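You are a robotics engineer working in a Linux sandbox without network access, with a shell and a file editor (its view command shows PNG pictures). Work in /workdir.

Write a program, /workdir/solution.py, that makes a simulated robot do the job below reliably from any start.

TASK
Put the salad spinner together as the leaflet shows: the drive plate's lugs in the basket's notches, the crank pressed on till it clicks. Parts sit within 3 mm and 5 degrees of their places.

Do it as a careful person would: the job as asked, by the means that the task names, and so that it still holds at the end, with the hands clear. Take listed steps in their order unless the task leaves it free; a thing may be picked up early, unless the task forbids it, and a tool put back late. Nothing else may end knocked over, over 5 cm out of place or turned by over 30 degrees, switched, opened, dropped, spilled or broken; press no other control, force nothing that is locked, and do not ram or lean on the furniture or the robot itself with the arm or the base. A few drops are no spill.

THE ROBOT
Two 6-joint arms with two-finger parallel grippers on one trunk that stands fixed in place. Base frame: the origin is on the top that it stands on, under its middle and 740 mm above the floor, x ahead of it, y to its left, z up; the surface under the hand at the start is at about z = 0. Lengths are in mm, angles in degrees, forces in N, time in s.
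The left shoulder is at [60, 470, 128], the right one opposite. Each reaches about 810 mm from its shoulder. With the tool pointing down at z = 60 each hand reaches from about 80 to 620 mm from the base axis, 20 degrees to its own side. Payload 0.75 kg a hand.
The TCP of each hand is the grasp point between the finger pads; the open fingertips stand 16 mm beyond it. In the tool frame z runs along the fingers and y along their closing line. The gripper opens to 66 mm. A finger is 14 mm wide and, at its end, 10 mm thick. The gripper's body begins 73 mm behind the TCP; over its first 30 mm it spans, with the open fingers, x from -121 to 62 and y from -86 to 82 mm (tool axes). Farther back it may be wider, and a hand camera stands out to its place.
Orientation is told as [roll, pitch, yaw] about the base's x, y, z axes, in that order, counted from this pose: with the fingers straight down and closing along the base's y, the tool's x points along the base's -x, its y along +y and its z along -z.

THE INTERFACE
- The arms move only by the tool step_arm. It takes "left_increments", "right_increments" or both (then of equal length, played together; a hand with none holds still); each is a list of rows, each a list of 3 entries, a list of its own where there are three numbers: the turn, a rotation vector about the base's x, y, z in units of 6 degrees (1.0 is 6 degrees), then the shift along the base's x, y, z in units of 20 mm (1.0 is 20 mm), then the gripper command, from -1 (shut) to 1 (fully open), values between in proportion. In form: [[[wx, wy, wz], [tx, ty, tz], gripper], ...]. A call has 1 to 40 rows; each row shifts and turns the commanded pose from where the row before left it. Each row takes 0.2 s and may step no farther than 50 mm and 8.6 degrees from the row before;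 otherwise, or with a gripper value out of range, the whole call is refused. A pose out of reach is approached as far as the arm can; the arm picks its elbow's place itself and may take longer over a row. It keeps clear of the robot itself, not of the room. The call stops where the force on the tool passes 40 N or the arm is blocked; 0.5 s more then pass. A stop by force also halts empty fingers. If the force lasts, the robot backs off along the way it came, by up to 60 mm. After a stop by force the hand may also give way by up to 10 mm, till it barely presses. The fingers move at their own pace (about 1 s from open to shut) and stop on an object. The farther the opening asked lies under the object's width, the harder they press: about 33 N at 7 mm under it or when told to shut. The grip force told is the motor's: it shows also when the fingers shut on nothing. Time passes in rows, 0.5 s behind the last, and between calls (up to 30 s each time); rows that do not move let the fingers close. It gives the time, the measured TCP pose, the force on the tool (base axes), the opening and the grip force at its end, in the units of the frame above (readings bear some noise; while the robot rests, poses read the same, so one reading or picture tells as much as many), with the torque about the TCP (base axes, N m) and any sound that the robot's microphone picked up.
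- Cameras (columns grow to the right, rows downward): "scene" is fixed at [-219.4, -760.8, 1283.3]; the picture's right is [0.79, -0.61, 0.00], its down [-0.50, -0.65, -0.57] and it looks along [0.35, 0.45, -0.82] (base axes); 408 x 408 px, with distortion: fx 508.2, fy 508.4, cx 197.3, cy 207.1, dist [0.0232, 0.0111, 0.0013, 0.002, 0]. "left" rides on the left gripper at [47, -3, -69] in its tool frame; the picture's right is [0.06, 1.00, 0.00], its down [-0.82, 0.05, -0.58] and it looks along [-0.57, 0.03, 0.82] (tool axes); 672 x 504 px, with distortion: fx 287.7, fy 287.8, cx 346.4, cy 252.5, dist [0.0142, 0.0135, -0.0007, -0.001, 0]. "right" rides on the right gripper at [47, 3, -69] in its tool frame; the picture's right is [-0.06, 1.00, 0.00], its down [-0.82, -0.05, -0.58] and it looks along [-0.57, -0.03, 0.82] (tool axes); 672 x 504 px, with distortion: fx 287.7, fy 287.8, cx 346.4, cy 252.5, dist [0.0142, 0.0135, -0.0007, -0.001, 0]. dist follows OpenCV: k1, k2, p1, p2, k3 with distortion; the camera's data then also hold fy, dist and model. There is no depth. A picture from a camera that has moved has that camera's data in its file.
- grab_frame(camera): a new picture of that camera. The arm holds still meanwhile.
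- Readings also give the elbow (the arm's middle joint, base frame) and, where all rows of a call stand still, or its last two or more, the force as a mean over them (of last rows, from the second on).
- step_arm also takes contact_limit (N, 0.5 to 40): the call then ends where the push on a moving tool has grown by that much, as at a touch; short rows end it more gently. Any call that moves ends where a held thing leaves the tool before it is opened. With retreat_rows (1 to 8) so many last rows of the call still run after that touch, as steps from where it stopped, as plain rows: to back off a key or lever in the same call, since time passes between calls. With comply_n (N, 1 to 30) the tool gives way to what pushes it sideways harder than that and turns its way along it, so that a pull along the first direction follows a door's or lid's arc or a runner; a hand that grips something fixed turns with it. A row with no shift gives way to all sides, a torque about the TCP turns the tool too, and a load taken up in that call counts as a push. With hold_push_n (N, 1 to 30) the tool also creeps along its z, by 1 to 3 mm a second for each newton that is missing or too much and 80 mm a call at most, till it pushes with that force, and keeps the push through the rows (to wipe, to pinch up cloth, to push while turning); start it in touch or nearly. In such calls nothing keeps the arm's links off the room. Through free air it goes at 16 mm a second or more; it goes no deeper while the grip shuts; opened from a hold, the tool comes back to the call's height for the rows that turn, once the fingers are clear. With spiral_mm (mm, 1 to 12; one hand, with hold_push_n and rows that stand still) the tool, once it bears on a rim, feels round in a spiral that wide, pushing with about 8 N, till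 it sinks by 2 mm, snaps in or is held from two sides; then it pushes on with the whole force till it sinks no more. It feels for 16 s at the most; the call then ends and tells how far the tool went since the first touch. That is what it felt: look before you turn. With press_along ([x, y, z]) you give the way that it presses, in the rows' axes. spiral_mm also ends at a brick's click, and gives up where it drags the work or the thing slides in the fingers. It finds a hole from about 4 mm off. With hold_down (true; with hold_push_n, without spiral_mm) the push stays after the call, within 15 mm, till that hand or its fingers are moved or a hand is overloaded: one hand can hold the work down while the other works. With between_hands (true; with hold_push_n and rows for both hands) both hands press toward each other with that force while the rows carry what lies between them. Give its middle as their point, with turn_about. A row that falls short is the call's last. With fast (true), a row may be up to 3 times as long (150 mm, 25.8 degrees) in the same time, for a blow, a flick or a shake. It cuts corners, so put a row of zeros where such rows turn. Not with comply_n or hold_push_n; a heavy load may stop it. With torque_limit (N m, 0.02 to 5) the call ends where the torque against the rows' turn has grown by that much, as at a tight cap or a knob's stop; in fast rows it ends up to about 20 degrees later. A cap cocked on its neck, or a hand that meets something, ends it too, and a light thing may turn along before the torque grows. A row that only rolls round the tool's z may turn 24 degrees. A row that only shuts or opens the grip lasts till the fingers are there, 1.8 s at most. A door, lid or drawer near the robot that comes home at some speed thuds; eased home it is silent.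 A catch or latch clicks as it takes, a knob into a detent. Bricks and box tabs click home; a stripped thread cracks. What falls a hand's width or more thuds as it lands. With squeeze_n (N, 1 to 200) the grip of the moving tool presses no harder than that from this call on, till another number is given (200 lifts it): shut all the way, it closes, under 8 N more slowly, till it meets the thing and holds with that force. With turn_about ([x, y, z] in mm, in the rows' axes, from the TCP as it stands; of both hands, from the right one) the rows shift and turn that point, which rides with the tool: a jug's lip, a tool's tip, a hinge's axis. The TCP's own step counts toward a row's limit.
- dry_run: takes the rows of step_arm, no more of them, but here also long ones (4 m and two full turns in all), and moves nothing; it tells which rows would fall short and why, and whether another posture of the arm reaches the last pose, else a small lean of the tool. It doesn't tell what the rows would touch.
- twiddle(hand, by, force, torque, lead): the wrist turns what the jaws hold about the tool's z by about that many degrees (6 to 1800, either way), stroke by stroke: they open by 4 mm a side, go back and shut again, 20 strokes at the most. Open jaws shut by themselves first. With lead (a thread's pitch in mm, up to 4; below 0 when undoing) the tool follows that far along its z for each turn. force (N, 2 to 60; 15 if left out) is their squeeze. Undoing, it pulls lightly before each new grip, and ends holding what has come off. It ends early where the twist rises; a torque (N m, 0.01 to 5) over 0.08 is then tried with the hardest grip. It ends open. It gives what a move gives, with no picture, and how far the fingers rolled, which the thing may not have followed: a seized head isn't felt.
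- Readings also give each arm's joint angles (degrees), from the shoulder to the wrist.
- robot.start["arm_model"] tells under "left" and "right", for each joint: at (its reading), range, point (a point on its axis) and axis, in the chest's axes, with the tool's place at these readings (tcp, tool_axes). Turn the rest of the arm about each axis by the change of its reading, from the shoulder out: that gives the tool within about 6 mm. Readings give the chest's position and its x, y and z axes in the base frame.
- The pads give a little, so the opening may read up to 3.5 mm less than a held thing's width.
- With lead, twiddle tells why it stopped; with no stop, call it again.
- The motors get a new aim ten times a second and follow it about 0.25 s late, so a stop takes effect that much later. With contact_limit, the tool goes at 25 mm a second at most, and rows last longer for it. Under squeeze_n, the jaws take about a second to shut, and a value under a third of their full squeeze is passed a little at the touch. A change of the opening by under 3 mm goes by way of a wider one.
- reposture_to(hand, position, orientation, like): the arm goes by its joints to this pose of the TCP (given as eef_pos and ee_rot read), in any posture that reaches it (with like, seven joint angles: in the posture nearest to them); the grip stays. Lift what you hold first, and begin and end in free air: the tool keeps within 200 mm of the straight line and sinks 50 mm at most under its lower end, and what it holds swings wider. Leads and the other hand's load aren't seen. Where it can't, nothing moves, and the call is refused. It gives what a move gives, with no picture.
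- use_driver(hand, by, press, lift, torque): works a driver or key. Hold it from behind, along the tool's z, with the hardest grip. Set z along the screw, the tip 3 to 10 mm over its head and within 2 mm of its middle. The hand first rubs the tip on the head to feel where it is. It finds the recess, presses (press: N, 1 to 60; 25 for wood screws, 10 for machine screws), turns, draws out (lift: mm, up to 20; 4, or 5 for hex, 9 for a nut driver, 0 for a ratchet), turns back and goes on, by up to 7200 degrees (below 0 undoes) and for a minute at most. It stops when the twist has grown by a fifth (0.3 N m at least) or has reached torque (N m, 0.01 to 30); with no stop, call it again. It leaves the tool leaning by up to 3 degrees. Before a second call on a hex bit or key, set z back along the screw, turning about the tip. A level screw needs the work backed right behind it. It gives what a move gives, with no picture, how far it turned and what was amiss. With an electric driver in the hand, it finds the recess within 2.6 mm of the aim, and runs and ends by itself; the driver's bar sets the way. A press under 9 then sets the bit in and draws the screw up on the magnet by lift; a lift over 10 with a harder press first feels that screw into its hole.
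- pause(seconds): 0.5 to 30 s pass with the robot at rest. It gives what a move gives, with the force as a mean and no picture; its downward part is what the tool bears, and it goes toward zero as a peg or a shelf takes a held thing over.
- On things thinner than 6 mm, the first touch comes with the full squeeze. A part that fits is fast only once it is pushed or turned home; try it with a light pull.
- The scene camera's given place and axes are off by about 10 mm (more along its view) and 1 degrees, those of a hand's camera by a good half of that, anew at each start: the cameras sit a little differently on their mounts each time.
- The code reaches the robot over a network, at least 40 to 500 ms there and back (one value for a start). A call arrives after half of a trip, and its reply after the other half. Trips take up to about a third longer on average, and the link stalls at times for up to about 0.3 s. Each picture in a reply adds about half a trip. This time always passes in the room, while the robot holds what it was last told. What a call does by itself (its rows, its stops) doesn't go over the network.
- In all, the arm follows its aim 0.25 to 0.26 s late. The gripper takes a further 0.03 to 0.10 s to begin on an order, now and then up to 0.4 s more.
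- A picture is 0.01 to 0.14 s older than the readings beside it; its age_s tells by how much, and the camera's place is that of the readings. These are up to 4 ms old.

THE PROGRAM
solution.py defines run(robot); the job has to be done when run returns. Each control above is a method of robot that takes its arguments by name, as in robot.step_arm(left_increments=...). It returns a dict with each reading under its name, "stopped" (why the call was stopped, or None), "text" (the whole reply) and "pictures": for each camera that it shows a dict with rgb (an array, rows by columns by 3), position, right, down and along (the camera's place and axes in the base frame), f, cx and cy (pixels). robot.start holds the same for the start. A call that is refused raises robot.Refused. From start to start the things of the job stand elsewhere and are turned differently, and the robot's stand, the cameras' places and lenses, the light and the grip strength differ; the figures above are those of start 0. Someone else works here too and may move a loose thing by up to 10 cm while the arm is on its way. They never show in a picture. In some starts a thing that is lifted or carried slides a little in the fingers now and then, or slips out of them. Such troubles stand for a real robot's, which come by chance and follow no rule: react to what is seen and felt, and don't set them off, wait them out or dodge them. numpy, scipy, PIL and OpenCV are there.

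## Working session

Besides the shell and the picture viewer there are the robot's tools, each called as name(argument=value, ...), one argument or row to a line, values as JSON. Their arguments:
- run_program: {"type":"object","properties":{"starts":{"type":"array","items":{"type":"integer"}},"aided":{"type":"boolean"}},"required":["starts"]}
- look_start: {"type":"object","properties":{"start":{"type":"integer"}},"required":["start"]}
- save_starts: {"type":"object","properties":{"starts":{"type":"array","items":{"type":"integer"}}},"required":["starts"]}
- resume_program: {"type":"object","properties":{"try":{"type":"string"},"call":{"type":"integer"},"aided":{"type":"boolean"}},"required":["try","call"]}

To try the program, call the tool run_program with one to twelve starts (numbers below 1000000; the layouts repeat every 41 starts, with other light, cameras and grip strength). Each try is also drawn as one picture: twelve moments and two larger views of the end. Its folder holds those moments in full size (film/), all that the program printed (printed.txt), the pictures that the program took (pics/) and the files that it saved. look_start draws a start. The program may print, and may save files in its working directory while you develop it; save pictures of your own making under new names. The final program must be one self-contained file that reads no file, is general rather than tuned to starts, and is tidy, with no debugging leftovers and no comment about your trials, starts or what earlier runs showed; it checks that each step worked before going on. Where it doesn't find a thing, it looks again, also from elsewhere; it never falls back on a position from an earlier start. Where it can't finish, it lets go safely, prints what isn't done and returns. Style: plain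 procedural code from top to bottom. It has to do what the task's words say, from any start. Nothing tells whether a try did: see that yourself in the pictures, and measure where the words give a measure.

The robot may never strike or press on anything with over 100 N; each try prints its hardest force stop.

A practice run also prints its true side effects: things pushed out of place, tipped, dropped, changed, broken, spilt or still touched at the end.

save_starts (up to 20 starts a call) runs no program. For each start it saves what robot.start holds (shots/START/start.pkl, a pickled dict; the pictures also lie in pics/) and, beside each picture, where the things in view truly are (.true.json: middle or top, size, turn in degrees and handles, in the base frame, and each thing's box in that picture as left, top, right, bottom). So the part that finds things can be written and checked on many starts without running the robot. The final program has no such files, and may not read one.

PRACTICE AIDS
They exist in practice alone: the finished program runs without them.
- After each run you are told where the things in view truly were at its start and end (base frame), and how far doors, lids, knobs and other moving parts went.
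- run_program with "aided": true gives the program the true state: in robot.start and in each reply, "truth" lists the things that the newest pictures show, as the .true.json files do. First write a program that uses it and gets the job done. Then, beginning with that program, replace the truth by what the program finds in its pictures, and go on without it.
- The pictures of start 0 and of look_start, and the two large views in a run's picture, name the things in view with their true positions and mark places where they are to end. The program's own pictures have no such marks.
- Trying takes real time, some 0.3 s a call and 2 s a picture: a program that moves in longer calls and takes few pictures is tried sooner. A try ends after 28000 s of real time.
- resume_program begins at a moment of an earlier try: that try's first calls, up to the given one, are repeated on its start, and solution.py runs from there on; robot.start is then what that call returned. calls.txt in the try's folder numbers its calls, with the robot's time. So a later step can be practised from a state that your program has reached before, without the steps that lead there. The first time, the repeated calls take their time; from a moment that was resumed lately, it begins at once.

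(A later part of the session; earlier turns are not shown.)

```bash
cd /workdir; cat src/1_base.py
```

```text
"""Put the salad spinner together: basket, drive plate, lid, crank.

The hand cameras find the parts by fitting edge models to their pictures. A
Kalman filter joins these fits into poses of the parts and, with them, into the
errors of the arms' joint readings. One hand carries each part while the other
hand's camera watches it onto its seat. Lengths are in mm, angles in degrees,
poses are 4 x 4 matrices.
"""
from itertools import product

import cv2
import numpy as np

HANDS = ('left', 'right')
OTHER = {'left': 'right', 'right': 'left'}
UP = np.array([0., 0., 1.])

# The parts, in the leaflet's order. A part's frame lies on its axis, at its
# underside; x points to a notch, a lug or the crank's knob.
PARTS = ('bowl', 'basket', 'plate', 'lid', 'crank')
BELOW = dict(zip(PARTS[1:], PARTS))
KNOB = 55.1
SOLIDS = {  # upright cylinders: x, radius, bottom, top
    'bowl': [(0, 86, 0, 85)],
    'basket': [(0, 62, 0, 15), (0, 69, 15, 48), (0, 76, 48, 88)],
    'plate': [(0, 76, 0, 8), (0, 7, 8, 46)],
    'lid': [(0, 91, 0, 10), (0, 86, 10, 28), (0, 22, 28, 42)],
    'crank': [(0, 12, 0, 21), (20, 10, 0, 6), (36, 11, 0, 6), (KNOB, 12, 0, 38)]}
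RADIUS = {name: max(x + radius for x, radius, _, _ in solids) for name, solids in SOLIDS.items()}
PERIOD = {'basket': 20, 'plate': 90, 'crank': 360}  # turn after which the edges look the same
SEAT = {'basket': 7., 'plate': 83., 'lid': -12.5, 'crank': 43.5}  # height over the part below
TIP_HEIGHT = {'basket': 75., 'plate': 22., 'lid': 29.5, 'crank': 7.5}  # of the gripping fingertips
WIDTH = {'basket': 4., 'plate': 11., 'lid': 43., 'crank': 23.}  # between the gripping fingers
OPENING = {'basket': 30., 'plate': 40., 'lid': 66., 'crank': 40.}
HOVER = {'basket': 95., 'plate': 38., 'lid': 70., 'crank': 35.}  # over the seat, clear of everything
ENTRY = {'basket': 20., 'plate': 10., 'lid': 42., 'crank': 19.}  # over the seat, just short of touch
LET_GO = {'basket': 4., 'plate': -2., 'lid': -3., 'crank': 0.}
BASKET_RIM = 74.
BOARD = 8.  # the cutting boards' thickness
LEAFLET = 150.  # about so far behind the bowl's middle begins the leaflet, which leans back

# The arms. Joints: waist, shoulder, elbow, forearm roll, wrist pitch, wrist roll.
SHOULDER = {'left': np.array([60., 470., 128.]), 'right': np.array([60., -470., 128.])}
RISER, STEP, FOREARM, HAND = 300., 59.5, 300., 199.7
PEDESTAL = [(0, 110, 0, 85), (0, 60, 85, 120)]  # under each shoulder, as in SOLIDS
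UPPER_ARM, BEND = np.hypot(RISER, STEP), np.degrees(np.arctan2(STEP, RISER))
PLAY = np.array([.17, .75, .4, .13, .25, .15])  # by so much friction keeps a joint behind its aim

# The gripper, in the tool's frame; y counts from a finger's inner face.
FINGER = np.array([[-25.85, 6.77, -49.76], [-1.42, -.04, 17.13], [8.57, .42, 18.2], [16.49, 19.09, -22.67]])
PAD = np.array([2.5, 0., 13.])
FINGER_BALLS = np.array([[3, 4, 11, 7], [3, 6, 1, 10], [1, 8, -12, 14], [-2, 10, -28, 19], [-5, 12, -50, 24.]])
BODY_BALLS = np.array([[-95, 0, -100, 35], [-50, 0, -120, 30], [48, 0, -85, 28], [0, 62, -90, 28],
                       [0, -62, -90, 28], [0, 0, -100, 45], [0, 0, -160, 45.]])

# The filter's state. An arm has six lasting errors of its joint readings, six
# that change as it moves, and six of its camera's mount; a part has six of its pose.
SLOT = {hand: np.arange(18) + 18 * i for i, hand in enumerate(HANDS)}
SLOT.update({name: np.arange(6) + 36 + 6 * i for i, name in enumerate(PARTS)})
SWAY = np.array([.06, .08, .08, .12, .12, .12])
ARM_SPREAD = np.r_[2., 1., 1., 3.5, 2., 2.5, SWAY, .4, .4, .6, .25, .25, .25]
state = np.zeros(66)
covariance = np.diag(np.r_[ARM_SPREAD, ARM_SPREAD, np.ones(30)] ** 2)

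anchor = {}  # the pose of each part found, in the base frame or in that of the hand that holds it
holder = {}  # the hand that holds a part
missing = set(PARTS)  # the parts that are not found yet, or no longer where they were
fallen = set()  # the parts that may lie any way up
layout = []  # where the survey found the parts
failed_grasps = []
joints, opening, lag, grip_order, told_mount, mount = {}, {}, {}, {}, {}, {}  # by hand
fitted = ['bowl']  # the parts that are in place
events = set()  # 'click', 'notches'


# ---------------------------------------------------------------- geometry

def rotation(vector):
    return cv2.Rodrigues(np.radians(np.array(vector, float)))[0]


def rotation_vector(turn):
    sine = np.array([turn[2, 1] - turn[1, 2], turn[0, 2] - turn[2, 0], turn[1, 0] - turn[0, 1]]) / 2
    size = np.linalg.norm(sine)
    return np.degrees(sine * np.arctan2(size, (np.trace(turn) - 1) / 2) / max(size, 1e-12))


def about_y(angle):
    return rotation([0, angle, 0])


def about_z(angle):
    return rotation([0, 0, angle])


def frame(position=(0, 0, 0), turn=np.eye(3)):
    pose = np.eye(4)
    pose[:3, :3], pose[:3, 3] = turn, position
    return pose


def inverse(pose):
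    return frame(-pose[:3, 3] @ pose[:3, :3], pose[:3, :3].T)


def carried(pose, points):
    return points @ pose[:3, :3].T + pose[:3, 3]


def nudged(pose, change):
    """The pose shifted, and turned about its own origin, in its parent's axes."""
    return frame(pose[:3, 3] + change[:3], rotation(change[3:]) @ pose[:3, :3])


def difference(pose, start):
    """The change that nudges start into pose."""
    return np.r_[pose[:3, 3] - start[:3, 3], rotation_vector(pose[:3, :3] @ start[:3, :3].T)]


def raised(pose, height):
    return frame(height * UP) @ pose


def backed(pose, distance):
    return pose @ frame(-distance * UP)


def wrapped(angle, period=360):
    return (angle + period / 2) % period - period / 2


def bearing(vector):
    return np.degrees(np.arctan2(vector[1], vector[0]))


def tilt_of(pose):
    return np.degrees(np.arccos(np.clip(pose[2, 2], -1, 1)))


def leaning(pose):
    """The least turn that takes the vertical into the pose's z axis."""
    axis = np.cross(UP, pose[:3, 2])
    return rotation(axis * tilt_of(pose) / max(np.linalg.norm(axis), 1e-9))


def yaw_of(pose):
    return bearing(leaning(pose).T @ pose[:3, 0])


def apart(pose, other):
    return np.linalg.norm(pose[:2, 3] - other[:2, 3])


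def unit(vectors):
    return vectors / np.maximum(np.linalg.norm(vectors, axis=-1, keepdims=True), 1e-9)


def aimed(heading, tilt):
    """The tool pointing down, then swung by tilt toward heading; the fingers close across it."""
    return about_z(heading) @ about_y(-tilt) @ np.diag([-1., 1., -1.])


def heading_of(tool):
    return bearing(tool[:3, 1]) - 90


def spread(shift, turn):
    return np.diag(np.r_[np.ones(3) * shift, np.ones(3) * turn] ** 2)


def solid_distance(solids, pose, points):
    """How far each point lies outside some cylinders."""
    x, y, z = np.moveaxis(carried(inverse(pose), points), -1, 0)
    return np.min([np.hypot(np.maximum(np.hypot(x - at, y) - radius, 0), z - np.clip(z, bottom, top))
                   for at, radius, bottom, top in solids], axis=0)


def height_range(name, pose):
    """The heights of a part's lowest and highest points."""
    heights = [pose[2] @ [x, 0, z, 1] + side * radius * np.hypot(*pose[2, :2])
               for x, radius, bottom, top in SOLIDS[name] for z in (bottom, top) for side in (1, -1)]
    return min(heights), max(heights)


# -------------------------------------------------------------- kinematics

def links(hand, q):
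    """The upper arm's corner, the elbow, the wrist, and the tool's pose."""
    waist = about_z(q[0])
    upper, fore = waist @ about_y(q[1]), waist @ about_y(q[1] + q[2])
    corner = SHOULDER[hand] + RISER * upper[:, 2]
    elbow = corner + STEP * upper[:, 0]
    wrist = elbow + FOREARM * fore[:, 2]
    turn = fore @ about_z(q[3]) @ about_y(q[4]) @ about_z(q[5])
    return corner, elbow, wrist, frame(wrist + HAND * turn[:, 2], turn)


def forward(hand, q):
    return links(hand, q)[3]


def joints_for(hand, tool):
    wrist = tool[:3, 3] - HAND * tool[:3, 2] - SHOULDER[hand]
    fold = np.arccos(np.clip((wrist @ wrist - UPPER_ARM ** 2 - FOREARM ** 2) / (2 * UPPER_ARM * FOREARM), -1, 1))
    shoulder = np.degrees(np.arctan2(np.hypot(*wrist[:2]), wrist[2])
                          - np.arctan2(FOREARM * np.sin(fold), UPPER_ARM + FOREARM * np.cos(fold))) - BEND
    elbow = np.degrees(fold) + BEND
    rest = (about_z(bearing(wrist)) @ about_y(shoulder + elbow)).T @ tool[:3, :3]
    return np.array([bearing(wrist), shoulder, elbow, bearing(rest[:, 2]), tilt_of(rest),
                     bearing([-rest[2, 0], rest[2, 1]])])


def finger_balls(width):
    finger = FINGER_BALLS + [0, width / 2, 0, 0]
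    return np.vstack([finger, finger * [1, -1, 1, 1]])


def arm_balls(hand, q):
    """Balls (x, y, z, radius) that cover an arm: ten for the fingers, then the rest."""
    corner, elbow, wrist, tool = links(hand, q)
    local = np.vstack([finger_balls(opening[hand]), BODY_BALLS])
    arm = [corner] + [elbow + (wrist - elbow) * share for share in np.linspace(0, 1, 5)]
    return np.c_[np.vstack([carried(tool, local[:, :3]), arm]), np.r_[local[:, 3], [45] * 6]]


# ------------------------------------------------------------------ filter

def joint_errors(hand, x=state):
    return x[SLOT[hand][:6]] + x[SLOT[hand][6:12]]


def true_joints(hand, x=state):
    return joints[hand] + joint_errors(hand, x)


def tool_pose(hand, x=state):
    return forward(hand, true_joints(hand, x))


def camera_pose(hand, x=state):
    return tool_pose(hand, x) @ nudged(mount[hand], x[SLOT[hand][12:]])


def part_pose(name, x=state):
    pose = nudged(anchor[name], x[SLOT[name]])
    return tool_pose(holder[name], x) @ pose if name in holder else pose


def restart(name, pose, doubt):
    """Drop what is known of a part's pose and begin again from this one."""
    anchor[name] = inverse(tool_pose(holder[name])) @ pose if name in holder else pose
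    state[SLOT[name]] = covariance[SLOT[name]] = covariance[:, SLOT[name]] = 0
    loosen(name, doubt)


def loosen(name, doubt):
    covariance[np.ix_(SLOT[name], SLOT[name])] += doubt


def let_sway(hand, travel):
    """The changing errors of an arm's readings fade into new ones as it travels."""
    kept, slot = np.exp(-travel / 200), SLOT[hand][6:12]
    state[slot] *= kept
    covariance[slot] *= kept
    covariance[:, slot] *= kept
    covariance[slot, slot] += (1 - kept ** 2) * SWAY ** 2


def expected(hand, name, x=state):
    """A part's pose in a camera's frame, and how it depends on the state."""
    def seen(values):
        return inverse(camera_pose(hand, values)) @ part_pose(name, values)

    pose, slope = seen(x), np.zeros((6, len(x)))
    for i in set(np.r_[SLOT[hand], SLOT[name], SLOT[holder.get(name, hand)]]):
        slope[:, i] = difference(seen(x + 1e-3 * (np.arange(len(x)) == i)), pose) * 1e3
    return pose, slope


def contradicts(hand, name, seen, noise):
    pose, slope = expected(hand, name)
    miss = difference(seen, pose)
    return miss @ np.linalg.solve(slope @ covariance @ slope.T + noise, miss) > 45


def fuse(hand, name, seen, noise):
    """Take in a part's pose as a camera saw it."""
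    if name in missing or contradicts(hand, name, seen, noise):
        missing.discard(name)
        pose = camera_pose(hand) @ seen
        if name == 'bowl':
            restart(name, frame(pose[:3, 3] * [1, 1, 0]), spread([50, 50, .3], .1))
        else:
            restart(name, pose, spread(30, 15))
    x = state.copy()
    for _ in range(3):
        pose, slope = expected(hand, name, x)
        gain = covariance @ slope.T @ np.linalg.inv(slope @ covariance @ slope.T + noise)
        x = state + gain @ (difference(seen, pose) + slope @ (x - state))
    state[:] = x
    kept = np.eye(len(x)) - gain @ slope
    covariance[:] = kept @ covariance @ kept.T + gain @ noise @ gain.T
```

```bash
cd /workdir; cat src/2_vision.py
```

```text
# ------------------------------------------------------------- edge models
# An edge is a row: point (3), tangent (3), colour channel. Seen from outside,
# the channel is higher on the tangent's left; with EITHER added, on either side.

GREEN, WHITE, PALE, DARK, EITHER = range(5)


def edge_rows(points, tangents, channel):
    points = np.array(points, float)
    return np.c_[points, np.broadcast_to(tangents, points.shape), np.full(len(points), channel)]


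def circle(radius, height, angles, channel=GREEN, inside=1):
    """A circle's edges at these angles, or at so many; the channel is higher inside (1) or outside (-1)."""
    angles = np.radians(np.arange(angles) * 360 / angles if np.isscalar(angles) else angles)
    out = np.c_[np.cos(angles), np.sin(angles), 0 * angles]
    return edge_rows(radius * out + height * UP, inside * np.cross(UP, out), channel)


def facing(edges, eye, slope=0):
    """Above 0 where a round wall, whose normal rises by slope, faces the eye."""
    normals = unit(edges[:, :3] * [1, 1, 0]) * np.cos(np.radians(slope)) + UP * np.sin(np.radians(slope))
    return (normals * unit(eye - edges[:, :3])).sum(1)


def seen_through(edges, eye, radius, height):
    """Those edges that the eye sees through a round opening above them."""
    share = (height - edges[:, 2:3]) / (eye[2] - edges[:, 2:3])
    crossing = edges[:, :2] + share * (eye[:2] - edges[:, :2])
    return edges[(np.linalg.norm(crossing, axis=1) < radius) & (eye[2] > height)]


def rim(eye, end, radius, height, angles, channel=GREEN, bevel=0., slope=0):
    """The part of an upper (end 1) or lower (end -1) rim that lies in the outline."""
    above = 1 if eye[2] > height else -1
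    outer = circle(radius, height - bevel, angles, channel, above)
    upper = circle(radius - bevel, height, angles, channel, above)
    edges = np.where(above * facing(outer, eye, 45)[:, None] < 0, upper, outer)
    return edges[above * end * facing(outer, eye, slope) < -.045]


def flanks(eye, radius, low, high, channel=GREEN, flare=0.):
    """The two straight outlines of a cylinder or cone, whose radius is given at height 0."""
    half = np.degrees(np.arccos(np.clip((radius + flare * eye[2]) / max(np.hypot(*eye[:2]), 1e-6), -1, 1)))
    rows = []
    for side in (1, -1):
        out = about_z(bearing(eye) + side * half)[:, 0]
        along = flare * out + UP
        rows.append(edge_rows(radius * out + np.linspace(low, high, 6)[:, None] * along, side * along, channel))
    return np.vstack(rows)[:12 if half > 25 else 0]


def between_lugs(margin):
    return (np.linspace(margin, 90 - margin, 20) + np.arange(0, 360, 90)[:, None]).ravel()


def bowl_edges(eye):
    floor = np.vstack([circle(69.1, 3.8, 80), circle(57.9, .1, 80, inside=-1)])
    return [circle(19.85, 7.1, 40, WHITE), seen_through(floor, eye, 80, 85), rim(eye, 1, 86, 85, 80, PALE, slope=-9)]


def basket_edges(eye):
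    floor = []
    for radius, inside in ((24, 1), (35.9, -1), (40, 1), (52, -1)):
        ring = circle(radius, 2.75, np.arange(10, 360, 20), inside=inside)
        ring[:, 2] *= inside * facing(ring, eye) < 0
        floor.append(ring)
    wall = [circle(radius, height, np.arange(5, 360, 10), inside=inside) for radius, height, inside in
            ((72.6, 74.3, -1), (72, 57, 1), (68.7, 53, -1), (67.3, 33.8, 1), (63.8, 29.9, -1))]
    for radius, height in ((71.65, 68), (67.1, 47)):
        ribs = circle(radius, height, 36)
        out = unit(ribs[:, :3] * [1, 1, 0])
        for side in (1, -1):
            deep = side * ((eye - ribs[:, :3]) * ribs[:, 3:6]).sum(1, keepdims=True) > 0
            wall.append(edge_rows(ribs[:, :3] + 2.2 * side * ribs[:, 3:6] + 2.1 * deep * out,
                                  -side * (.2 * out + UP), GREEN))
    wall = np.vstack(wall)
    return [rim(eye, 1, 76, 88, between_lugs(10), bevel=.7), seen_through(np.vstack(floor), eye, 70, 88),
            seen_through(wall[facing(wall, eye, -11) < -.15], eye, 73, 88),
            rim(eye, -1, 59, 0, 60, slope=-12), flanks(eye, 59, 5, 70, flare=.219)]


def plate_edges(eye):
    border = circle(76, 8, between_lugs(8), WHITE)
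    mark = np.vstack([edge_rows([[x, 4 * side, 8] for x in np.linspace(62.5, 73.5, 6)], [-side, 0, 0], GREEN)
                      for side in (1, -1)] + [edge_rows([[60, y, 8] for y in (-1.5, 0, 1.5)], [0, -1, 0], GREEN)])
    marks = [edge_rows(mark[:, :3] @ turn.T, mark[:, 3:6] @ turn.T, GREEN) for turn in map(about_z, (0, 90, 180, 270))]
    return [border[facing(border, eye) < .15]] + marks


def lid_edges(eye):
    top = circle(82.5, 27.75, 60, WHITE)
    rings = np.vstack([circle(70.3, 28.4, 90), circle(66.4, 28.4, 90, inside=-1)])
    return [in_outline(rings, eye, SOLIDS['lid'][2:]), rim(eye, 1, 22, 42, 36, bevel=1.7), rim(eye, -1, 22, 28.4, 36),
            flanks(eye, 22, 30, 39), rim(eye, -1, 91, 0, 60, WHITE), top[facing(top, eye) < -.5]]


def crank_edges(eye):
    solids, from_knob = SOLIDS['crank'], eye - [KNOB, 0, 0]
    hub = np.vstack([rim(eye, 1, 11.9, 20.8, 36, bevel=1.3), rim(eye, -1, 11.9, 0, 36), flanks(eye, 11.9, 2, 18)])
    knob = np.vstack([rim(from_knob, 1, 12, 37.6, 36, WHITE + EITHER, 3.3), flanks(from_knob, 12, 13, 32, WHITE + EITHER)])
    knob[:, 0] += KNOB
    arm = []
    for side in (1, -1):
        beside = int(side * eye[1] > 7.45 + .054 * eye[0])
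        for height, way in ((5.6, (eye[2] > 5.6) - beside), (0, beside - (eye[2] < 0))):
            if way:
                arm.append(edge_rows([[x, side * (7.45 + .054 * x), height] for x in np.linspace(14, 63, 17)],
                                     [-side * way, -.054 * way, 0], GREEN))
    return [in_outline(hub, eye, solids[1:]), in_outline(knob, eye, solids[:1])] + [
        in_outline(edges, eye, [solids[0], (KNOB, 12, 8, 38)]) for edges in arm]


def in_outline(edges, eye, solids, pose=np.eye(4)):
    """Those edges that lie neither before nor behind these solids."""
    rays = edges[:, None, :3] + unit(eye - edges[:, :3])[:, None] * np.arange(-60, 90, 2.)[:, None]
    return edges[solid_distance(solids, pose, rays).min(1) > 1]


MODELS = {'bowl': bowl_edges, 'basket': basket_edges, 'plate': plate_edges, 'lid': lid_edges, 'crank': crank_edges}


def signature(name, turn):
    """Pairs of points, with their channels, whose contrast shows a part so turned from anywhere above."""
    def pairs(channel, high, low, count, x=0):
        ring = circle(1, 0, count)[:, :3] @ (np.eye(3) if name == 'crank' else turn.T)
        return np.c_[np.hstack([radius * ring + turn @ [x, 0, z] for radius, z in (high, low)]), np.full(count, channel)]

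    return np.vstack({
        'bowl': [pairs(GREEN, (64, 2), (50, 2), 16), pairs(GREEN, (64, 2), (78, 2), 16),
                 pairs(WHITE, (13, 7), (27, 7), 10)],
        'basket': [pairs(GREEN, (74, 82), (86, 88), 24), pairs(GREEN, (14, 3), (100, 88), 8)],
        'plate': [pairs(WHITE, (70, 8), (83, 8), 24), pairs(WHITE, (40, 8), (83, 8), 10)],
        'lid': [pairs(GREEN, (68, 28), (59, 28), 16), pairs(GREEN, (68, 28), (77, 28), 16),
                pairs(GREEN, (14, 38), (38, 28), 8)],
        'crank': [pairs(GREEN, (5, 14), (25, 10), 8), pairs(GREEN, (3, 4), (26, 4), 6, 26),
                  pairs(WHITE, (4, 30), (26, 22), 6, KNOB)]}[name])


# ---------------------------------------------------------------- pictures

def pixels(view, points):
    """Where points of the camera's frame show in its picture."""
    depth = np.maximum(points[..., 2], 1e-3)
    x, y = np.clip(points[..., 0] / depth, -3, 3), np.clip(points[..., 1] / depth, -3, 3)
    k1, k2, p1, p2, k3 = view['dist']
    r2 = x * x + y * y
    stretch = 1 + r2 * (k1 + r2 * (k2 + r2 * k3))
    return np.stack([view['f'] * (x * stretch + 2 * p1 * x * y + p2 * (r2 + 2 * x * x)) + view['cx'],
                     view['fy'] * (y * stretch + p1 * (r2 + 2 * y * y) + 2 * p2 * x * y) + view['cy']], -1)


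def sample(image, places):
    rows = places.reshape(len(places), -1, 2).astype(np.float32)
    values = cv2.remap(image, rows, None, cv2.INTER_LINEAR, borderMode=cv2.BORDER_REPLICATE)
    return values.reshape(places.shape[:-1] + image.shape[2:])


def channel_at(image, places, channels):
    return np.take_along_axis(sample(image, places), np.broadcast_to(
        channels.astype(int) % EITHER, places.shape[:-1])[..., None], -1)[..., 0]


def either_way(fall, channels):
    return np.where(channels < EITHER, fall, np.maximum(fall, -.6 * fall))


def develop(hand, picture, mask_fingers=True):
    """A picture with its colour channels and the area that the hand's own fingers leave free."""
    rgb = cv2.GaussianBlur(picture['rgb'].astype(np.float32), (0, 0), .6)
    red, green, blue = np.moveaxis(rgb, -1, 0)
    total, least, most = red + green + blue + 30, rgb.min(2), rgb.max(2)
    channels = np.dstack([3 * (green - (red + blue) / 2) / total,
                          .5 * np.log(least + 20) + 1.5 * (least + 10) / (most + 10),
                          3 * (blue + 10) / total, -np.log(total + 15)])
    view = dict(picture, hand=hand, smooth=rgb, channels=channels, blurred=cv2.GaussianBlur(channels, (0, 0), 2))
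    free = np.zeros(total.shape, np.uint8)
    free[1:-1, 1:-1] = 1
    for side in (1, -1) if mask_fingers else ():
        root, tip, heel, knuckle = pixels(view, carried(inverse(mount[hand]), finger_corners(hand, side)))
        outline = [root + 3 * (root - tip), tip, heel, knuckle, knuckle + [700 * side, -60], [1500 * side, 1500]]
        cv2.fillPoly(free, [np.int32(outline)], 0)
    view['free'] = cv2.distanceTransform(free, cv2.DIST_L2, 3)
    return view


def finger_corners(hand, side):
    return (FINGER + [0, opening[hand] / 2, 0]) * [1, side, 1]


def hidden(view, name, points):
    """Which points of the camera's frame lie behind the other hand or behind a later part."""
    camera, other = camera_pose(view['hand']), OTHER[view['hand']]
    balls = arm_balls(other, true_joints(other))
    centres, rays = carried(inverse(camera), balls[:, :3]), unit(points)
    along = np.clip(rays @ centres.T, 0, np.linalg.norm(points, axis=1, keepdims=True))
    covered = (np.linalg.norm(along[..., None] * rays[:, None] - centres, axis=2) < balls[:, 3] + 1).any(1)
    sights = carried(camera, points[:, None] - rays[:, None] * np.arange(0, 240, 4.)[:, None])
    for later in PARTS[PARTS.index(name) + 1:]:
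        if later not in missing:
            covered |= solid_distance(SOLIDS[later], part_pose(later), sights).min(1) < 1.5
    return covered


def visible_edges(view, name, pose):
    eye = inverse(pose)[:3, 3]
    edges = np.vstack(MODELS[name](eye))
    if name == 'crank' and 'lid' in fitted:  # it does not stand out against the lid's green hub
        edges = in_outline(edges, eye, SOLIDS['lid'][2:], inverse(camera_pose(view['hand']) @ pose) @ part_pose('lid'))
    points = carried(pose, edges[:, :3])
    shown = (sample(view['free'], pixels(view, points)) > 3) & (points[:, 2] > 25) if len(edges) else []
    return edges[shown][~hidden(view, name, points[shown])]


def normals_at(view, points, tangents):
    """Pixels of edge points, and the direction in which their channel falls."""
    places = pixels(view, points)
    along = unit(pixels(view, points + .1 * tangents) - places)
    return places, np.stack([-along[..., 1], along[..., 0]], -1)


def contrasts(view, edges, poses, image='blurred', width=2.5):
    """For each pose, how strongly the picture shows the edges."""
    turns = np.swapaxes(poses[:, :3, :3], 1, 2)
    places, normals = normals_at(view, edges[:, :3] @ turns + poses[:, None, :3, 3], edges[:, 3:6] @ turns)
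    fall = (channel_at(view[image], places - width * normals, edges[:, 6])
            - channel_at(view[image], places + width * normals, edges[:, 6]))
    return (np.clip(either_way(fall, edges[:, 6]), -.25, .25) * (sample(view['free'], places) > 3)).sum(1)


def find_edges(view, places, normals, channels, reach):
    """Along each normal, the place where its channel falls most, and whether there is one."""
    steps = np.arange(-reach - 2, reach + 2.1, .5)
    probes = places[:, None] + steps[:, None] * normals[:, None]
    fall = -2 * np.gradient(channel_at(view['channels'], probes, channels[:, None]), axis=1)
    fall = either_way(fall, channels[:, None]) * (sample(view['free'], probes) > 3)
    row, best = np.arange(len(places)), 4 + (fall * (1 - .3 * (steps / reach) ** 2))[:, 4:-4].argmax(1)
    found = fall[row, best] > .025
    colours = sample(view['smooth'], probes)
    change = np.einsum('ijk,ik->ij', np.gradient(colours, axis=1), colours[row, best + 3] - colours[row, best - 3])
    best += change[row[:, None], best[:, None] + np.arange(-2, 3)].argmax(1) - 2
    before, peak, after = change[row, best - 1], change[row, best], change[row, best + 1]
    offset = steps[best] + .5 * np.clip(.5 * (before - after) / np.minimum(before - 2 * peak + after, -1e-6), -1, 1)
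    return places + offset[:, None] * normals, found


def refine(view, edges_for, guess, doubt, reaches):
    """Draw a pose onto the picture's edges: the pose, its information, and the edges met and sought."""
    pose, pull = guess, np.linalg.inv(doubt)
    for reach in reaches:
        edges = edges_for(pose)
        if len(edges) < 15:
            return dict(pose=pose, met=0, sought=len(edges))
        places, normals = normals_at(view, carried(pose, edges[:, :3]), edges[:, 3:6] @ pose[:3, :3].T)
        targets, found = find_edges(view, places, normals, edges[:, 6], reach)
        for _ in range(3):
            points = carried(pose, edges[:, :3])
            miss = ((targets - pixels(view, points)) * normals).sum(1)
            depth = np.maximum(points[:, 2:], 10)
            push = view['f'] / depth * np.c_[normals, -(normals * points[:, :2] / depth).sum(1)]
            slope = np.c_[push, np.radians(np.cross(points - pose[:3, 3], push))]
            scale = reach / 5
            weighted = slope.T * found / (1 + (miss / scale) ** 2) / (.4 + scale ** 2)
            information = weighted @ slope
            pose = nudged(pose, np.linalg.solve(information + pull, weighted @ miss - pull @ difference(pose, guess)))
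    return dict(pose=pose, information=information, met=(found & (np.abs(miss) < 1)).sum(), sought=len(edges))


def search(view, edges, guess, doubt, seed):
    """The pose near a guess that shows the edges best, by rounds of ever narrower random trials."""
    dice, middle = np.random.default_rng(seed), np.zeros(6)
    for _ in range(5):
        changes = dice.multivariate_normal(middle, doubt, 400)
        best = changes[np.argsort(-contrasts(view, edges, np.array([nudged(guess, c) for c in changes])))[:25]]
        middle, doubt = best[:10].mean(0), np.cov(best.T) + .1 * doubt
    return nudged(guess, best[0])


def calibrate_camera(hand, picture):
    """Find a camera's true mount from the edges of the fingers that it sees."""
    told_mount[hand] = inverse(forward(hand, joints[hand])) @ told_camera(picture)
    view, rows = develop(hand, picture, mask_fingers=False), []
    for side in (1, -1):
        corners = carried(inverse(told_mount[hand]), finger_corners(hand, side))
        for i, shares in enumerate((np.linspace(.15, .96, 24), np.linspace(.15, .85, 6), np.linspace(.04, .8, 16))):
            along = corners[i + 1] - corners[i]
            rows.append(edge_rows(corners[i] + shares[:, None] * along, -side * unit(along), DARK))
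    edges, steps = np.vstack(rows), np.arange(-17.6, 18, 1.6)
    shifts = np.array([frame([x, y, z]) for x in steps for y in steps for z in steps])
    guess = shifts[contrasts(view, edges[::2], shifts, width=4).argmax()]
    fit = refine(view, lambda pose: edges, guess, spread(5, .35), (10, 6, 4, 3, 3))
    mount[hand] = told_mount[hand] @ inverse(fit['pose'])
    return fit['met'] > .6 * fit['sought']


def told_camera(picture):
    axes = np.array([picture['right'], picture['down'], picture['along']]).T
    return frame(picture['position'], rotation(rotation_vector(axes)))


# ----------------------------------------------------------- finding parts

def quality(fit):
    return fit['met'] / (fit['sought'] + 12)


def fit_part(view, name, guess, doubt):
    """Fit a part's model from a close guess, trying each turn about its axis too."""
    def edges_for(pose):
        return visible_edges(view, name, pose)

    reach = np.clip(4.5 * view['f'] / np.linalg.norm(guess[:3, 3]), 4, 12)
    fit = refine(view, edges_for, guess, doubt, (reach, (reach + 3) / 2, 3, 2.5))
    if name in ('basket', 'plate') and fit['met'] > 15:
        turned = [fit['pose'] @ frame(turn=about_z(angle)) for angle in np.arange(-.5, .5, 1.25 / PERIOD[name]) * PERIOD[name]]
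        best = turned[contrasts(view, edges_for(fit['pose']), np.array(turned), 'channels', 1.5).argmax()]
        if np.linalg.norm(difference(best, fit['pose'])) > 2:
            fit = max(fit, refine(view, edges_for, best, doubt, (4, 3, 2.5)), key=quality)
    return fit


def track(view, name, guess, doubt):
    """Fit a part's model near where it is expected."""
    edges = visible_edges(view, name, guess)
    fit = fit_part(view, name, guess, doubt + spread(4, 4))
    for seed in range(3):
        if quality(fit) > .72 or len(edges) < 20:
            break
        start = search(view, edges, guess, doubt + spread(2 + 2 * seed, 1.5 + 2 * seed), seed)
        other = fit_part(view, name, start, spread(6, 6))
        if quality(other) > quality(fit) + .05:
            fit = other
    return fit


def seat_height(name):
    return sum(SEAT[part] for part in PARTS[1:PARTS.index(name) + 1])


def first_places():
    """Where the parts stood at first, beginning with the bowl, as far as that is known."""
    return layout or [part_pose(name)[:3, 3] for name in PARTS if name in anchor] or [np.array([280., 0, 0])]


def resting_poses(name):
    """Where a part may be: pairs of a turn and of the places for it."""
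    def near(other, distance):
        return ground[np.linalg.norm(ground[:, :2] - part_pose(other)[:2, 3], axis=1) < distance]

    def lifted(places, heights):
        return np.vstack([places + height * UP for height in heights])

    ground = np.array(np.meshgrid(np.arange(60, 520, 4.), np.arange(-680, 680, 4.), [0.])).reshape(3, -1).T
    if 'bowl' in anchor and name != 'bowl':  # leave out what the leaflet with its drawings covers
        x, y, _ = (ground - first_places()[0]).T
        ground = ground[(x < LEAFLET + 15) | (np.abs(y) > 260)]
    spots = lifted(ground, (-9, 5, 19))
    if name in fitted[1:]:
        spots = np.vstack([spots, lifted(ground, seat_height(name) + np.array([-7, 7]))])
    elif BELOW.get(name) in fitted and 'bowl' in anchor:
        spots = np.vstack([spots, lifted(near('bowl', 110), np.arange(33, seat_height(name) + 50, 14))])
    poses = [(about_z(yaw), spots) for yaw in (range(0, 360, 15) if name == 'crank' else [0])]
    if name in fallen:
        spots = lifted(near(name, 260), [BOARD / 2])
        if name == 'crank':
            spots = np.vstack([spots, lifted(near('lid', 85), [seat_height('lid') + 28])])
        leans = ([rotation([roll, 0, 0]) for roll in (84, -84)] if name == 'crank' else
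                 [about_y(tilt) for tilt in (20, 40, 60, 78)])
        for lean in leans:
            rest = spots - height_range(name, frame(turn=lean))[0] * UP
            poses += [(about_z(yaw) @ lean, rest) for yaw in range(0, 360, 15 if name == 'crank' else 24)]
    return poses


def promising_poses(view, name):
    """The few poses in the base frame at which the picture shows a part's signature best."""
    def shown_at(points):
        return pixels(view, carried(to_camera, points))

    def score(some):
        ends = [shown_at(some[:, None] + pairs[:, i:i + 3]) for i in (0, 3)]
        high, low = (channel_at(view['blurred'], end, pairs[:, 6]) for end in ends)
        shown = np.minimum(*(sample(view['free'], end) for end in ends)) > 2
        return (np.clip(high - low, -.3, .3) * shown).sum(1) / (shown.sum(1) + 12)

    def worth_trying(some):
        middles = shown_at(some + 12 * turn[:, 2])
        if name == 'crank':
            return (sample(view['free'], middles) > 3) & (sample(view['blurred'], middles)[:, GREEN] > .15)
        return (np.abs(middles - size / 2) < size / 2 + 30).all(1)

    to_camera, size, peaks = inverse(camera_pose(view['hand'])), np.array(view['free'].shape[::-1]), []
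    for turn, spots in resting_poses(name):
        pairs, spots = signature(name, turn), spots[in_batches(worth_trying, spots)]
        scores = in_batches(score, spots) if len(spots) else np.zeros(1)
        for _ in range(4):
            if scores.max() > .03:
                peaks.append((scores.max(), frame(spots[scores.argmax()], turn)))
                scores[np.linalg.norm(spots - peaks[-1][1][:3, 3], axis=1) < 25] = 0
    poses = []
    for _, pose in sorted(peaks, key=lambda peak: -peak[0]):
        if all(np.linalg.norm(difference(pose, other)) > 35 for other in poses):
            poses.append(pose)
    return poses[:10 if name in fallen else 5]


def detect(view, name):
    """Seek a part all over the work area that a picture shows."""
    camera, fits = camera_pose(view['hand']), []
    for guess in promising_poses(view, name):
        fit = track(view, name, inverse(camera) @ guess, spread([3, 3, 6], 3 + 4 * (tilt_of(guess) > 0)))
        pose = camera @ fit['pose']
        if (tilt_of(pose) < (110 if name in fallen else 25) and abs(pose[2, 3] - guess[2, 3]) < 35
                and height_range(name, pose)[0] > -30 and fit['sought'] > 50):
            fits.append(fit)
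            if quality(fit) > .78:
                break
    return max(fits, key=quality, default=None)


def in_batches(function, rows):
    return np.concatenate([function(rows[i:i + 4000]) for i in range(0, len(rows), 4000)])


def notch_angle(view, pose):
    """Where a notch lies in the fitted basket's frame, if the far rim shows that clearly."""
    angles = np.arange(360.)
    band = circle(76, 85.5, angles)
    points = carried(pose, band[:, :3])
    places = pixels(view, points)
    shown = (facing(band, inverse(pose)[:3, 3]) < -.15) & (sample(view['free'], places) > 3) & (points[:, 2] > 25)
    shown &= ~hidden(view, 'basket', points)
    if shown.sum() < 80:
        return None
    green = sample(view['channels'], places)[:, GREEN]
    dip = np.median(green[shown]) - green
    depths = []
    for angle in range(0, 180, 20):
        inside = shown & (np.abs(wrapped(angles - angle, 90)) < 4.5)
        depths.append(dip[inside].sum() / (inside.sum() + 3))
    second, first = np.sort(depths)[-2:]
    return 20 * np.argmax(depths) if first > .1 and first - second > .07 else None


def fit_noise(name, fit):
    """How far a fitted pose may be off: by its edges, and by what the model leaves out."""
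    sight, axis, distance = unit(fit['pose'][:3, 3]), fit['pose'][:3, 2], np.linalg.norm(fit['pose'][:3, 3])
    small = name == 'crank'
    noise = np.linalg.inv(fit['information'] + 1e-4 * np.eye(6)) + spread(.1 + .0006 * distance, 1 if small else .25)
    noise[:3, :3] += np.outer(sight, sight) * (distance * (.015 if small else .003)) ** 2
    noise[3:, 3:] += np.outer(axis, axis) * (0 if name in PERIOD else 1e4)
    return noise


def recognise(view, name, anywhere):
    """Look for a part in a picture, where it was or else anywhere, and tell the filter."""
    hand, fit = view['hand'], None
    if name not in missing:
        guess, slope = expected(hand, name)
        fit = track(view, name, guess, slope @ covariance @ slope.T)
        if quality(fit) < .45 or quality(fit) < .64 and contradicts(hand, name, fit['pose'], fit_noise(name, fit)):
            if anywhere and len(visible_edges(view, name, guess)) > 50:
                missing.add(name)
            fit = None
    if fit is None and anywhere:
        fit = detect(view, name)
        if fit is not None and quality(fit) < .64:
            fit = None
    if fit is None:
        return False
    seen = fit['pose']
    if name == 'basket':
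        seen = turned_to_notch(view, seen)
    elif name == 'plate' and name not in missing:
        seen = seen @ frame(turn=about_z(90 * round(yaw_of(inverse(seen) @ guess) / 90)))
    fuse(hand, name, seen, fit_noise(name, fit))
    return True


def turned_to_notch(view, seen):
    """Turn the basket's frame, as seen and as known, so that its x points to a notch."""
    angle = notch_angle(view, seen)
    if angle is not None:
        seen = seen @ frame(turn=about_z(angle))
        events.add('notches')
    if 'basket' not in missing:
        known = inverse(camera_pose(view['hand'])) @ part_pose('basket')
        slip = frame(turn=about_z(10 * round(yaw_of(inverse(known) @ seen) / 10)))
        if angle is None:
            seen = seen @ inverse(slip)
        else:
            anchor['basket'] = anchor['basket'] @ slip
    return seen


def glance(robot, hand, names, anywhere=()):
    """Take a picture with a hand's camera; tell which of these parts it shows."""
    picture = robot.grab_frame(camera=hand)['pictures'][hand]
    joints[hand] = joints_for(hand, told_camera(picture) @ inverse(told_mount[hand]))
    view = develop(hand, picture)
    return {name for name in names if recognise(view, name, name in anywhere)}
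```

```bash
cd /workdir; sed -n 1,330p src/3_act.py
```

```text
# ---------------------------------------------------------------- planning

TILTS, ANGLES = range(-34, 63, 8), np.arange(0, 360, 15)


def excess(value, low, high, scale):
    return (np.maximum(np.maximum(low - value, value - high), 0) / scale) ** 2


def strain(q):
    """A cost for joints near their limits, for a stretched or folded arm and for a straight wrist."""
    soft = excess(q[1:], [-30, 55, -25, 30, -45], [35, 145, 25, 105, 45], [14, 14, 25, 9, 45])
    hard = excess(q[1:], [-65, 27, -110, 10, -140], [62, 166, 110, 121, 140], 1)
    return soft.sum() + hard.sum()


def standing(names=PARTS):
    return [name for name in names if name in anchor and name not in holder]


def room_to(solids, pose, balls):
    return (solid_distance(solids, pose, balls[:, :3]) - balls[:, 3]).min()


def clearance(balls, names=PARTS):
    """The least room between an arm's balls and the boards or these parts."""
    return min([room_to(SOLIDS[name], part_pose(name), balls) for name in standing(names)]
               + [(balls[:, 2] - balls[:, 3]).min() - BOARD])


def room_between(balls, others):
    return (np.linalg.norm(balls[:, None, :3] - others[:, :3], axis=2) - balls[:, 3:] - others[:, 3]).min()


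def trespass(hand, balls):
    """A cost for leaving the space over the parts: toward the leaflet, the sides or the robot's own body."""
    x, y, z, radius = balls.T
    places = np.array(first_places() + [part_pose(name)[:3, 3] for name in standing()])
    return (excess((x + radius - .5 * z).max(), -np.inf, places[0, 0] + LEAFLET, 25)
            + excess((y + radius).max(), -np.inf, max(575, places[:, 1].max() + 120), 12)
            + excess((y - radius)[z - radius < 170].min(initial=np.inf), places[:, 1].min() - 130, 1e6, 25)
            + excess((np.hypot(x, y) - radius).min(), 80, np.inf, 12)
            + excess(room_to(PEDESTAL, frame(SHOULDER[hand] * [1, 1, 0]), balls), 14, np.inf, 3))


def pose_cost(hand, tool, touching=(), others=()):
    """What speaks against a pose; the fingers may be close to the parts they are touching."""
    q = joints_for(hand, tool)
    if strain(q) > 100:
        return strain(q)
    balls = arm_balls(hand, q)
    fingers = balls[:10] + [0, 0, 20 * bool(touching), 0]
    room = min(clearance(balls[10:]), clearance(fingers, [name for name in PARTS if name not in touching]))
    cost = strain(q) + trespass(hand, balls) + excess(room, 25, np.inf, 7) + excess(room, 5, np.inf, 1)
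    return cost + sum(excess(room_between(balls, other), 55, np.inf, 10) for other in others)


def vantage(hand, point, elevation, distance, others=()):
    """A tool pose from which the camera looks down on a point, about at this angle and distance."""
    choices = []
    for swing in range(-60, 61, 20):
        for steeper in (-8, 0, 8, 16):
            for under in (2, 12, 22):
                turn = aimed(bearing(point - SHOULDER[hand]) + swing, 55 - elevation - steeper + under)
                for scale in (.85, 1, 1.15, 1.4):
                    sight = about_y(under - 35)[:, 2] * distance * scale
                    tool = frame(point - turn @ (mount[hand][:3, 3] + sight), turn)
                    fancy = (steeper / 10) ** 2 + ((under - 18) / 14) ** 2 + ((scale - 1) / .2) ** 2
                    choices.append((fancy + strain(joints_for(hand, tool)), tool, fancy))
    least, best = np.inf, None
    for bound, tool, fancy in sorted(choices, key=lambda choice: choice[0]):
        cost = fancy + pose_cost(hand, tool, others=others) if bound < least else np.inf
        if cost < least:
            least, best = cost, tool
    return best


def grasp_pose(name, part, heading, tilt, side):
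    """The tool's pose on a part: round its middle, or on one side of the basket's rim."""
    turn = aimed(heading, tilt)
    position = side * BASKET_RIM * turn[:, 1] - turn @ PAD
    position[2] = TIP_HEIGHT[name] - (FINGER[1:3] @ turn.T)[:, 2].min()
    return frame(part[:3, 3], leaning(part)) @ frame(position, turn)


def seat_pose(name):
    """Where a part belongs, as the part below it now stands."""
    below = part_pose(BELOW[name])
    top = {'basket': 7, 'plate': 88, 'lid': 40, 'crank': 50}[name]
    position = carried(below, top * UP) + (SEAT[name] - top) * UP
    return frame(position, about_z(yaw_of(below)))


def knob_cost(angle, tilt):
    """A cost for a grasp on the crank whose fingers come near the knob, or that hides it from the camera."""
    tool = grasp_pose('crank', np.eye(4), angle, tilt, 0)
    fingers = np.vstack([finger_balls(WIDTH['crank']), finger_balls(OPENING['crank'])])
    room = room_to(SOLIDS['crank'][3:], inverse(tool), fingers)
    return excess(room, 6, np.inf, 4) + 1.2 * abs(np.sin(np.radians(angle))) + .3 * (np.cos(np.radians(angle)) < 0)


def grasp_costs(name, part, lift):
    """For each hand, tilt and side, the costs of the grasps all round a part that stands so and is lifted so high."""
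    costs = {}
    for hand, tilt, side in product(HANDS, TILTS, (1, -1) if name == 'basket' else (0,)):
        tools = [grasp_pose(name, part, yaw_of(part) + angle, tilt, side) for angle in ANGLES]
        costs[hand, tilt, side] = np.array([
            pose_cost(hand, tool, [name] + fitted) + strain(joints_for(hand, raised(tool, lift)))
            + 8 * sum(np.linalg.norm(difference(tool, failed)) < 20 for failed in failed_grasps) for tool in tools])
    return dict(pose=part, costs=costs)


def plan_carry(name, start, goal, free_turn=True):
    """The best hand and grasp for taking a part from start to goal, both as given by grasp_costs."""
    headings, last_headings = (yaw_of(end['pose']) + ANGLES for end in (start, goal))
    turning = (wrapped(last_headings - headings[:, None]) / 100) ** 2
    turning[(ANGLES - ANGLES[:, None]) % 90 > 0] += 0 if free_turn else np.inf
    plans = []
    for (hand, tilt, side), costs in start['costs'].items():
        if name == 'crank':
            costs = costs + [knob_cost(angle, tilt) for angle in ANGLES]
        total = costs[:, None] + goal['costs'][hand, tilt, side] + turning + ((tilt - 14) / 20) ** 2
        first, last = np.unravel_index(total.argmin(), total.shape)
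        plans.append(dict(cost=total.min(), hand=hand, tilt=tilt, side=side, heading=headings[first],
                          last_heading=last_headings[last], goal=goal['pose']))
    return min(plans, key=lambda plan: plan['cost'])


def free_spots(name):
    """Places round the bowl where a part can be set down, clear of the others."""
    spots = [frame(part_pose('bowl')[:3, 3] * [1, 1, 0] + about_z(angle) @ [distance, 0, BOARD])
             for distance in (200, 280) for angle in (90, -90, 120, -120, 150, -150)]
    return [spot for spot in spots if spot[0, 3] > 110
            and all(np.linalg.norm(spot[:2, 3] - shoulder[:2]) > 125 + RADIUS[name] for shoulder in SHOULDER.values())
            and all(apart(spot, part_pose(other)) > RADIUS[name] + RADIUS[other] + 12
                    for other in standing() if other != name)]


def plan_relay(name, start, seat):
    """The best way to take a part to a free spot, counting the way on from there to its seat."""
    plans = [dict(cost=np.inf)]
    for spot in free_spots(name)[:6]:
        stop = grasp_costs(name, spot, 90)
        plans.append(plan_carry(name, start, stop))
        plans[-1]['cost'] += plan_carry(name, stop, seat)['cost']
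    return min(plans, key=lambda plan: plan['cost'])


# ------------------------------------------------------------------ motion

def take_readings(reply):
    for hand in HANDS:
        roll, pitch, yaw = reply[hand + '_ee_rot']
        turn = about_z(yaw) @ about_y(pitch) @ rotation([roll, 0, 0]) @ aimed(0, 0)
        joints[hand] = joints_for(hand, frame(reply[hand + '_eef_pos'], turn))
        opening[hand] = reply[hand + '_finger_gap']
    if any(sound in str(reply.get('heard')) for sound in ('snap', 'click')):
        events.add('click')
    for name, hand in list(holder.items()):
        if opening[hand] < max(1.5, WIDTH[name] - 5) or 'left the tool' in str(reply.get('stopped')):
            print(f'The {name} has slipped out of the fingers.')
            under = part_pose(name)[:3, 3] * [1, 1, 0]
            del holder[name]
            restart(name, frame(under), spread(30, 15))
            missing.add(name)
            fallen.add(name)


def send(robot, hand, rows):
    """Play rows of (shift, turn); False where the robot stopped early or fell short."""
    for first in range(0, len(rows), 40):
        reply = robot.step_arm(**{hand + '_increments': [
            [(row[3:] / 6).tolist(), (row[:3] / 20).tolist(), grip_order[hand]] for row in rows[first:first + 40]]})
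        take_readings(reply)
        if reply['stopped'] or 'out of reach' in reply['text']:
            return False
    return True


def follow(robot, hand, path, pressing=False):
    """Lead the tool through poses, with each joint's aim ahead by what friction takes."""
    start, errors, ahead, way = joints[hand], joint_errors(hand), lag[hand], np.zeros(6)
    q, aim, rows = start, forward(hand, start + ahead), []
    ahead = ahead if pressing else np.clip(ahead, -PLAY, PLAY)
    for pose in path:
        target = joints_for(hand, pose) - errors
        moving = np.abs(target - q) > .06
        way, q = np.where(moving, np.sign(target - q), way), np.where(moving, target, q)
        ahead = np.where(moving, way * PLAY, ahead)
        change = difference(forward(hand, q + ahead), aim)
        count = int(max(np.linalg.norm(change[:3]) / 48, np.linalg.norm(change[3:]) / 8.3)) + 1
        rows += [change / count] * count
        aim = nudged(aim, change)
    finished = send(robot, hand, rows + [np.zeros(6)] * 2)
    behind = q + ahead - joints[hand]
    if not pressing:
        behind = np.where(way * (joints[hand] - start) > .15, way * PLAY, np.clip(behind, -PLAY, PLAY))
    lag[hand] = behind * finished
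    let_sway(hand, 5 * np.abs(joints[hand] - start).sum())
    return finished


def line(start, end, pace):
    change = difference(end, start)
    count = int(max(np.linalg.norm(change[:3]) / pace, np.linalg.norm(change[3:]) / 5.5)) + 1
    return [nudged(start, change * (i + 1) / count) for i in range(count)]


def swing(hand, start, end):
    """The poses on the way from start to end when all joints turn evenly."""
    first, last = joints_for(hand, start), joints_for(hand, end)
    return [forward(hand, q) for q in np.linspace(first, last, int(np.abs(last - first).max() / 4) + 2)[1:]]


def move(robot, hand, poses, pace=25, pressing=False):
    """Go along straight lines through poses."""
    starts = [tool_pose(hand)] + poses
    return follow(robot, hand, [step for pair in zip(starts, poses) for step in line(*pair, pace)], pressing)


def settle(robot, hand, tool, pace, tolerance):
    """Go to a pose and correct what is left, sideways above all."""
    for _ in range(3):
        if not move(robot, hand, [tool], pace):
            return False
        if np.linalg.norm(difference(tool, tool_pose(hand)) * [1, 1, .3, 1, 1, 1]) < tolerance:
            break
    return True


def arm_now(hand):
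    return arm_balls(hand, true_joints(hand))


def travel(robot, hand, tool):
    """Take an empty hand to a pose, by as high a way as the things in between ask for."""
    here, other, ways = tool_pose(hand), arm_now(OTHER[hand]), []
    for height, inward in ((0, 0), (170, 0), (230, 0), (230, 70), (290, 70), (290, 150)):
        ends = [nudged(pose, np.r_[inward * unit(SHOULDER[hand][:2] - pose[:2, 3]), max(0, height - pose[2, 3]), 0, 0, 0])
                for pose in (here, tool)]
        path, cost = line(here, ends[0], 30) + swing(hand, *ends) + line(ends[1], tool, 30), 0
        for pose in path[1:-1]:
            q = joints_for(hand, pose)
            balls = arm_balls(hand, q)
            cost = max(cost, excess(clearance(balls), 30, np.inf, 7) + trespass(hand, balls) + strain(q) / 4
                       + excess(room_between(balls, other), 45, np.inf, 10))
        ways.append((cost + .3 * len(ways), path))
    return follow(robot, hand, min(ways, key=lambda way: way[0])[1])


def set_opening(robot, hand, width):
    order = float(np.clip(width / 33 - 1, -1, 1))
    if order != grip_order[hand]:
        grip_order[hand] = order
        send(robot, hand, [np.zeros(6)])


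def park(robot, hand):
    """Lift a hand clear, on its own side."""
    side = np.sign(SHOULDER[hand][1])
    travel(robot, hand, frame([290, 400 * side, 270], aimed(-15 * side, -5)))


def reach(robot, hand, tool):
    """Take a hand to a pose, with the other one out of its way."""
    if room_between(arm_balls(hand, joints_for(hand, tool)), arm_now(OTHER[hand])) < 35:
        park(robot, OTHER[hand])
    return travel(robot, hand, tool)


def look_at(robot, hand, point, elevation, distance):
    reach(robot, hand, vantage(hand, point, elevation, distance, [arm_now(OTHER[hand])]))


def hands_for(point):
    """The hands that can look at a point, the nearer one first."""
    near, far = sorted(HANDS, key=lambda hand: np.linalg.norm(point - SHOULDER[hand]))
    return [near, far][:1 + (np.linalg.norm(point - SHOULDER[far]) < 760)]


# ----------------------------------------------------------------- looking

def survey(robot):
    """Look over the work area with both cameras. This also calibrates the arms."""
    for hand in HANDS:
        side = np.sign(SHOULDER[hand][1])
        for y, elevation in ((90, 50), (230, 80), (420, 70)):
            look_at(robot, hand, np.array([280, y * side, 20.]), elevation, 320)
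            glance(robot, hand, PARTS, set(missing))
    for hand in HANDS:
        covariance[SLOT[hand][:6], SLOT[hand][:6]] += .15 ** 2


def locate(robot, name):
    """Seek a part where it was last, then all over the work area; a find has to hold from a second place."""
    last = part_pose(name)[:3, 3] if name in anchor else np.array([280., 0, 0])
    places = sorted((np.array([x, y, 20.]) for x in (200, 340) for y in range(-450, 451, 180)),
                    key=lambda place: np.linalg.norm(place - last))
    views = [(hand, last + 30 * UP, elevation) for elevation in (68, 48) for hand in hands_for(last)]
    views += [(hands_for(place)[0], place, elevation) for elevation in (75, 55) for place in places]
    for hand, point, elevation in views:
        look_at(robot, hand, point, elevation, 300)
        if glance(robot, hand, [name], [name]):
            point = carried(part_pose(name), 20 * UP)
            look_at(robot, hands_for(point)[0], point, 60, 220)
            if glance(robot, hands_for(point)[0], [name], [name]):
                return True
    print(f'The {name} is not to be found.')
    return False


def watch(robot, name, plan):
    """Post the free hand's camera beside the spinner and check the part that the next one goes on."""
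    carrier, below = plan['hand'], BELOW[name]
    first, last = (grasp_pose(name, pose, plan[heading], plan['tilt'], plan['side'])
                   for pose, heading in ((part_pose(name), 'heading'), (plan['goal'], 'last_heading')))
    over, way = raised(last, HOVER[name]), []
    for tool in [first, last, backed(first, 95), backed(last, 80)] + line(first, over, 80):
        way.append(arm_balls(carrier, joints_for(carrier, tool)))
    way.append(np.array([np.r_[pose[:3, 3] + 20 * UP, RADIUS[name] - 30]
                         for pose in line(part_pose(name), raised(plan['goal'], HOVER[name]), 50)]))
    before = part_pose(below)
    point = before[:3, 3] * [1, 1, 0] + {'basket': 60, 'plate': 90, 'lid': 110, 'crank': 120}[name] * UP
    events.discard('notches')
    for elevation in (34, 46, 58):
        reach(robot, OTHER[carrier], vantage(OTHER[carrier], point, elevation, 255, np.vstack(way)[None]))
        if glance(robot, OTHER[carrier], [below], [below]) and (name != 'plate' or 'notches' in events):
            if below != 'bowl' and not is_down(below):
                print(f'The {below} has left its seat.')
                fitted.pop()
```

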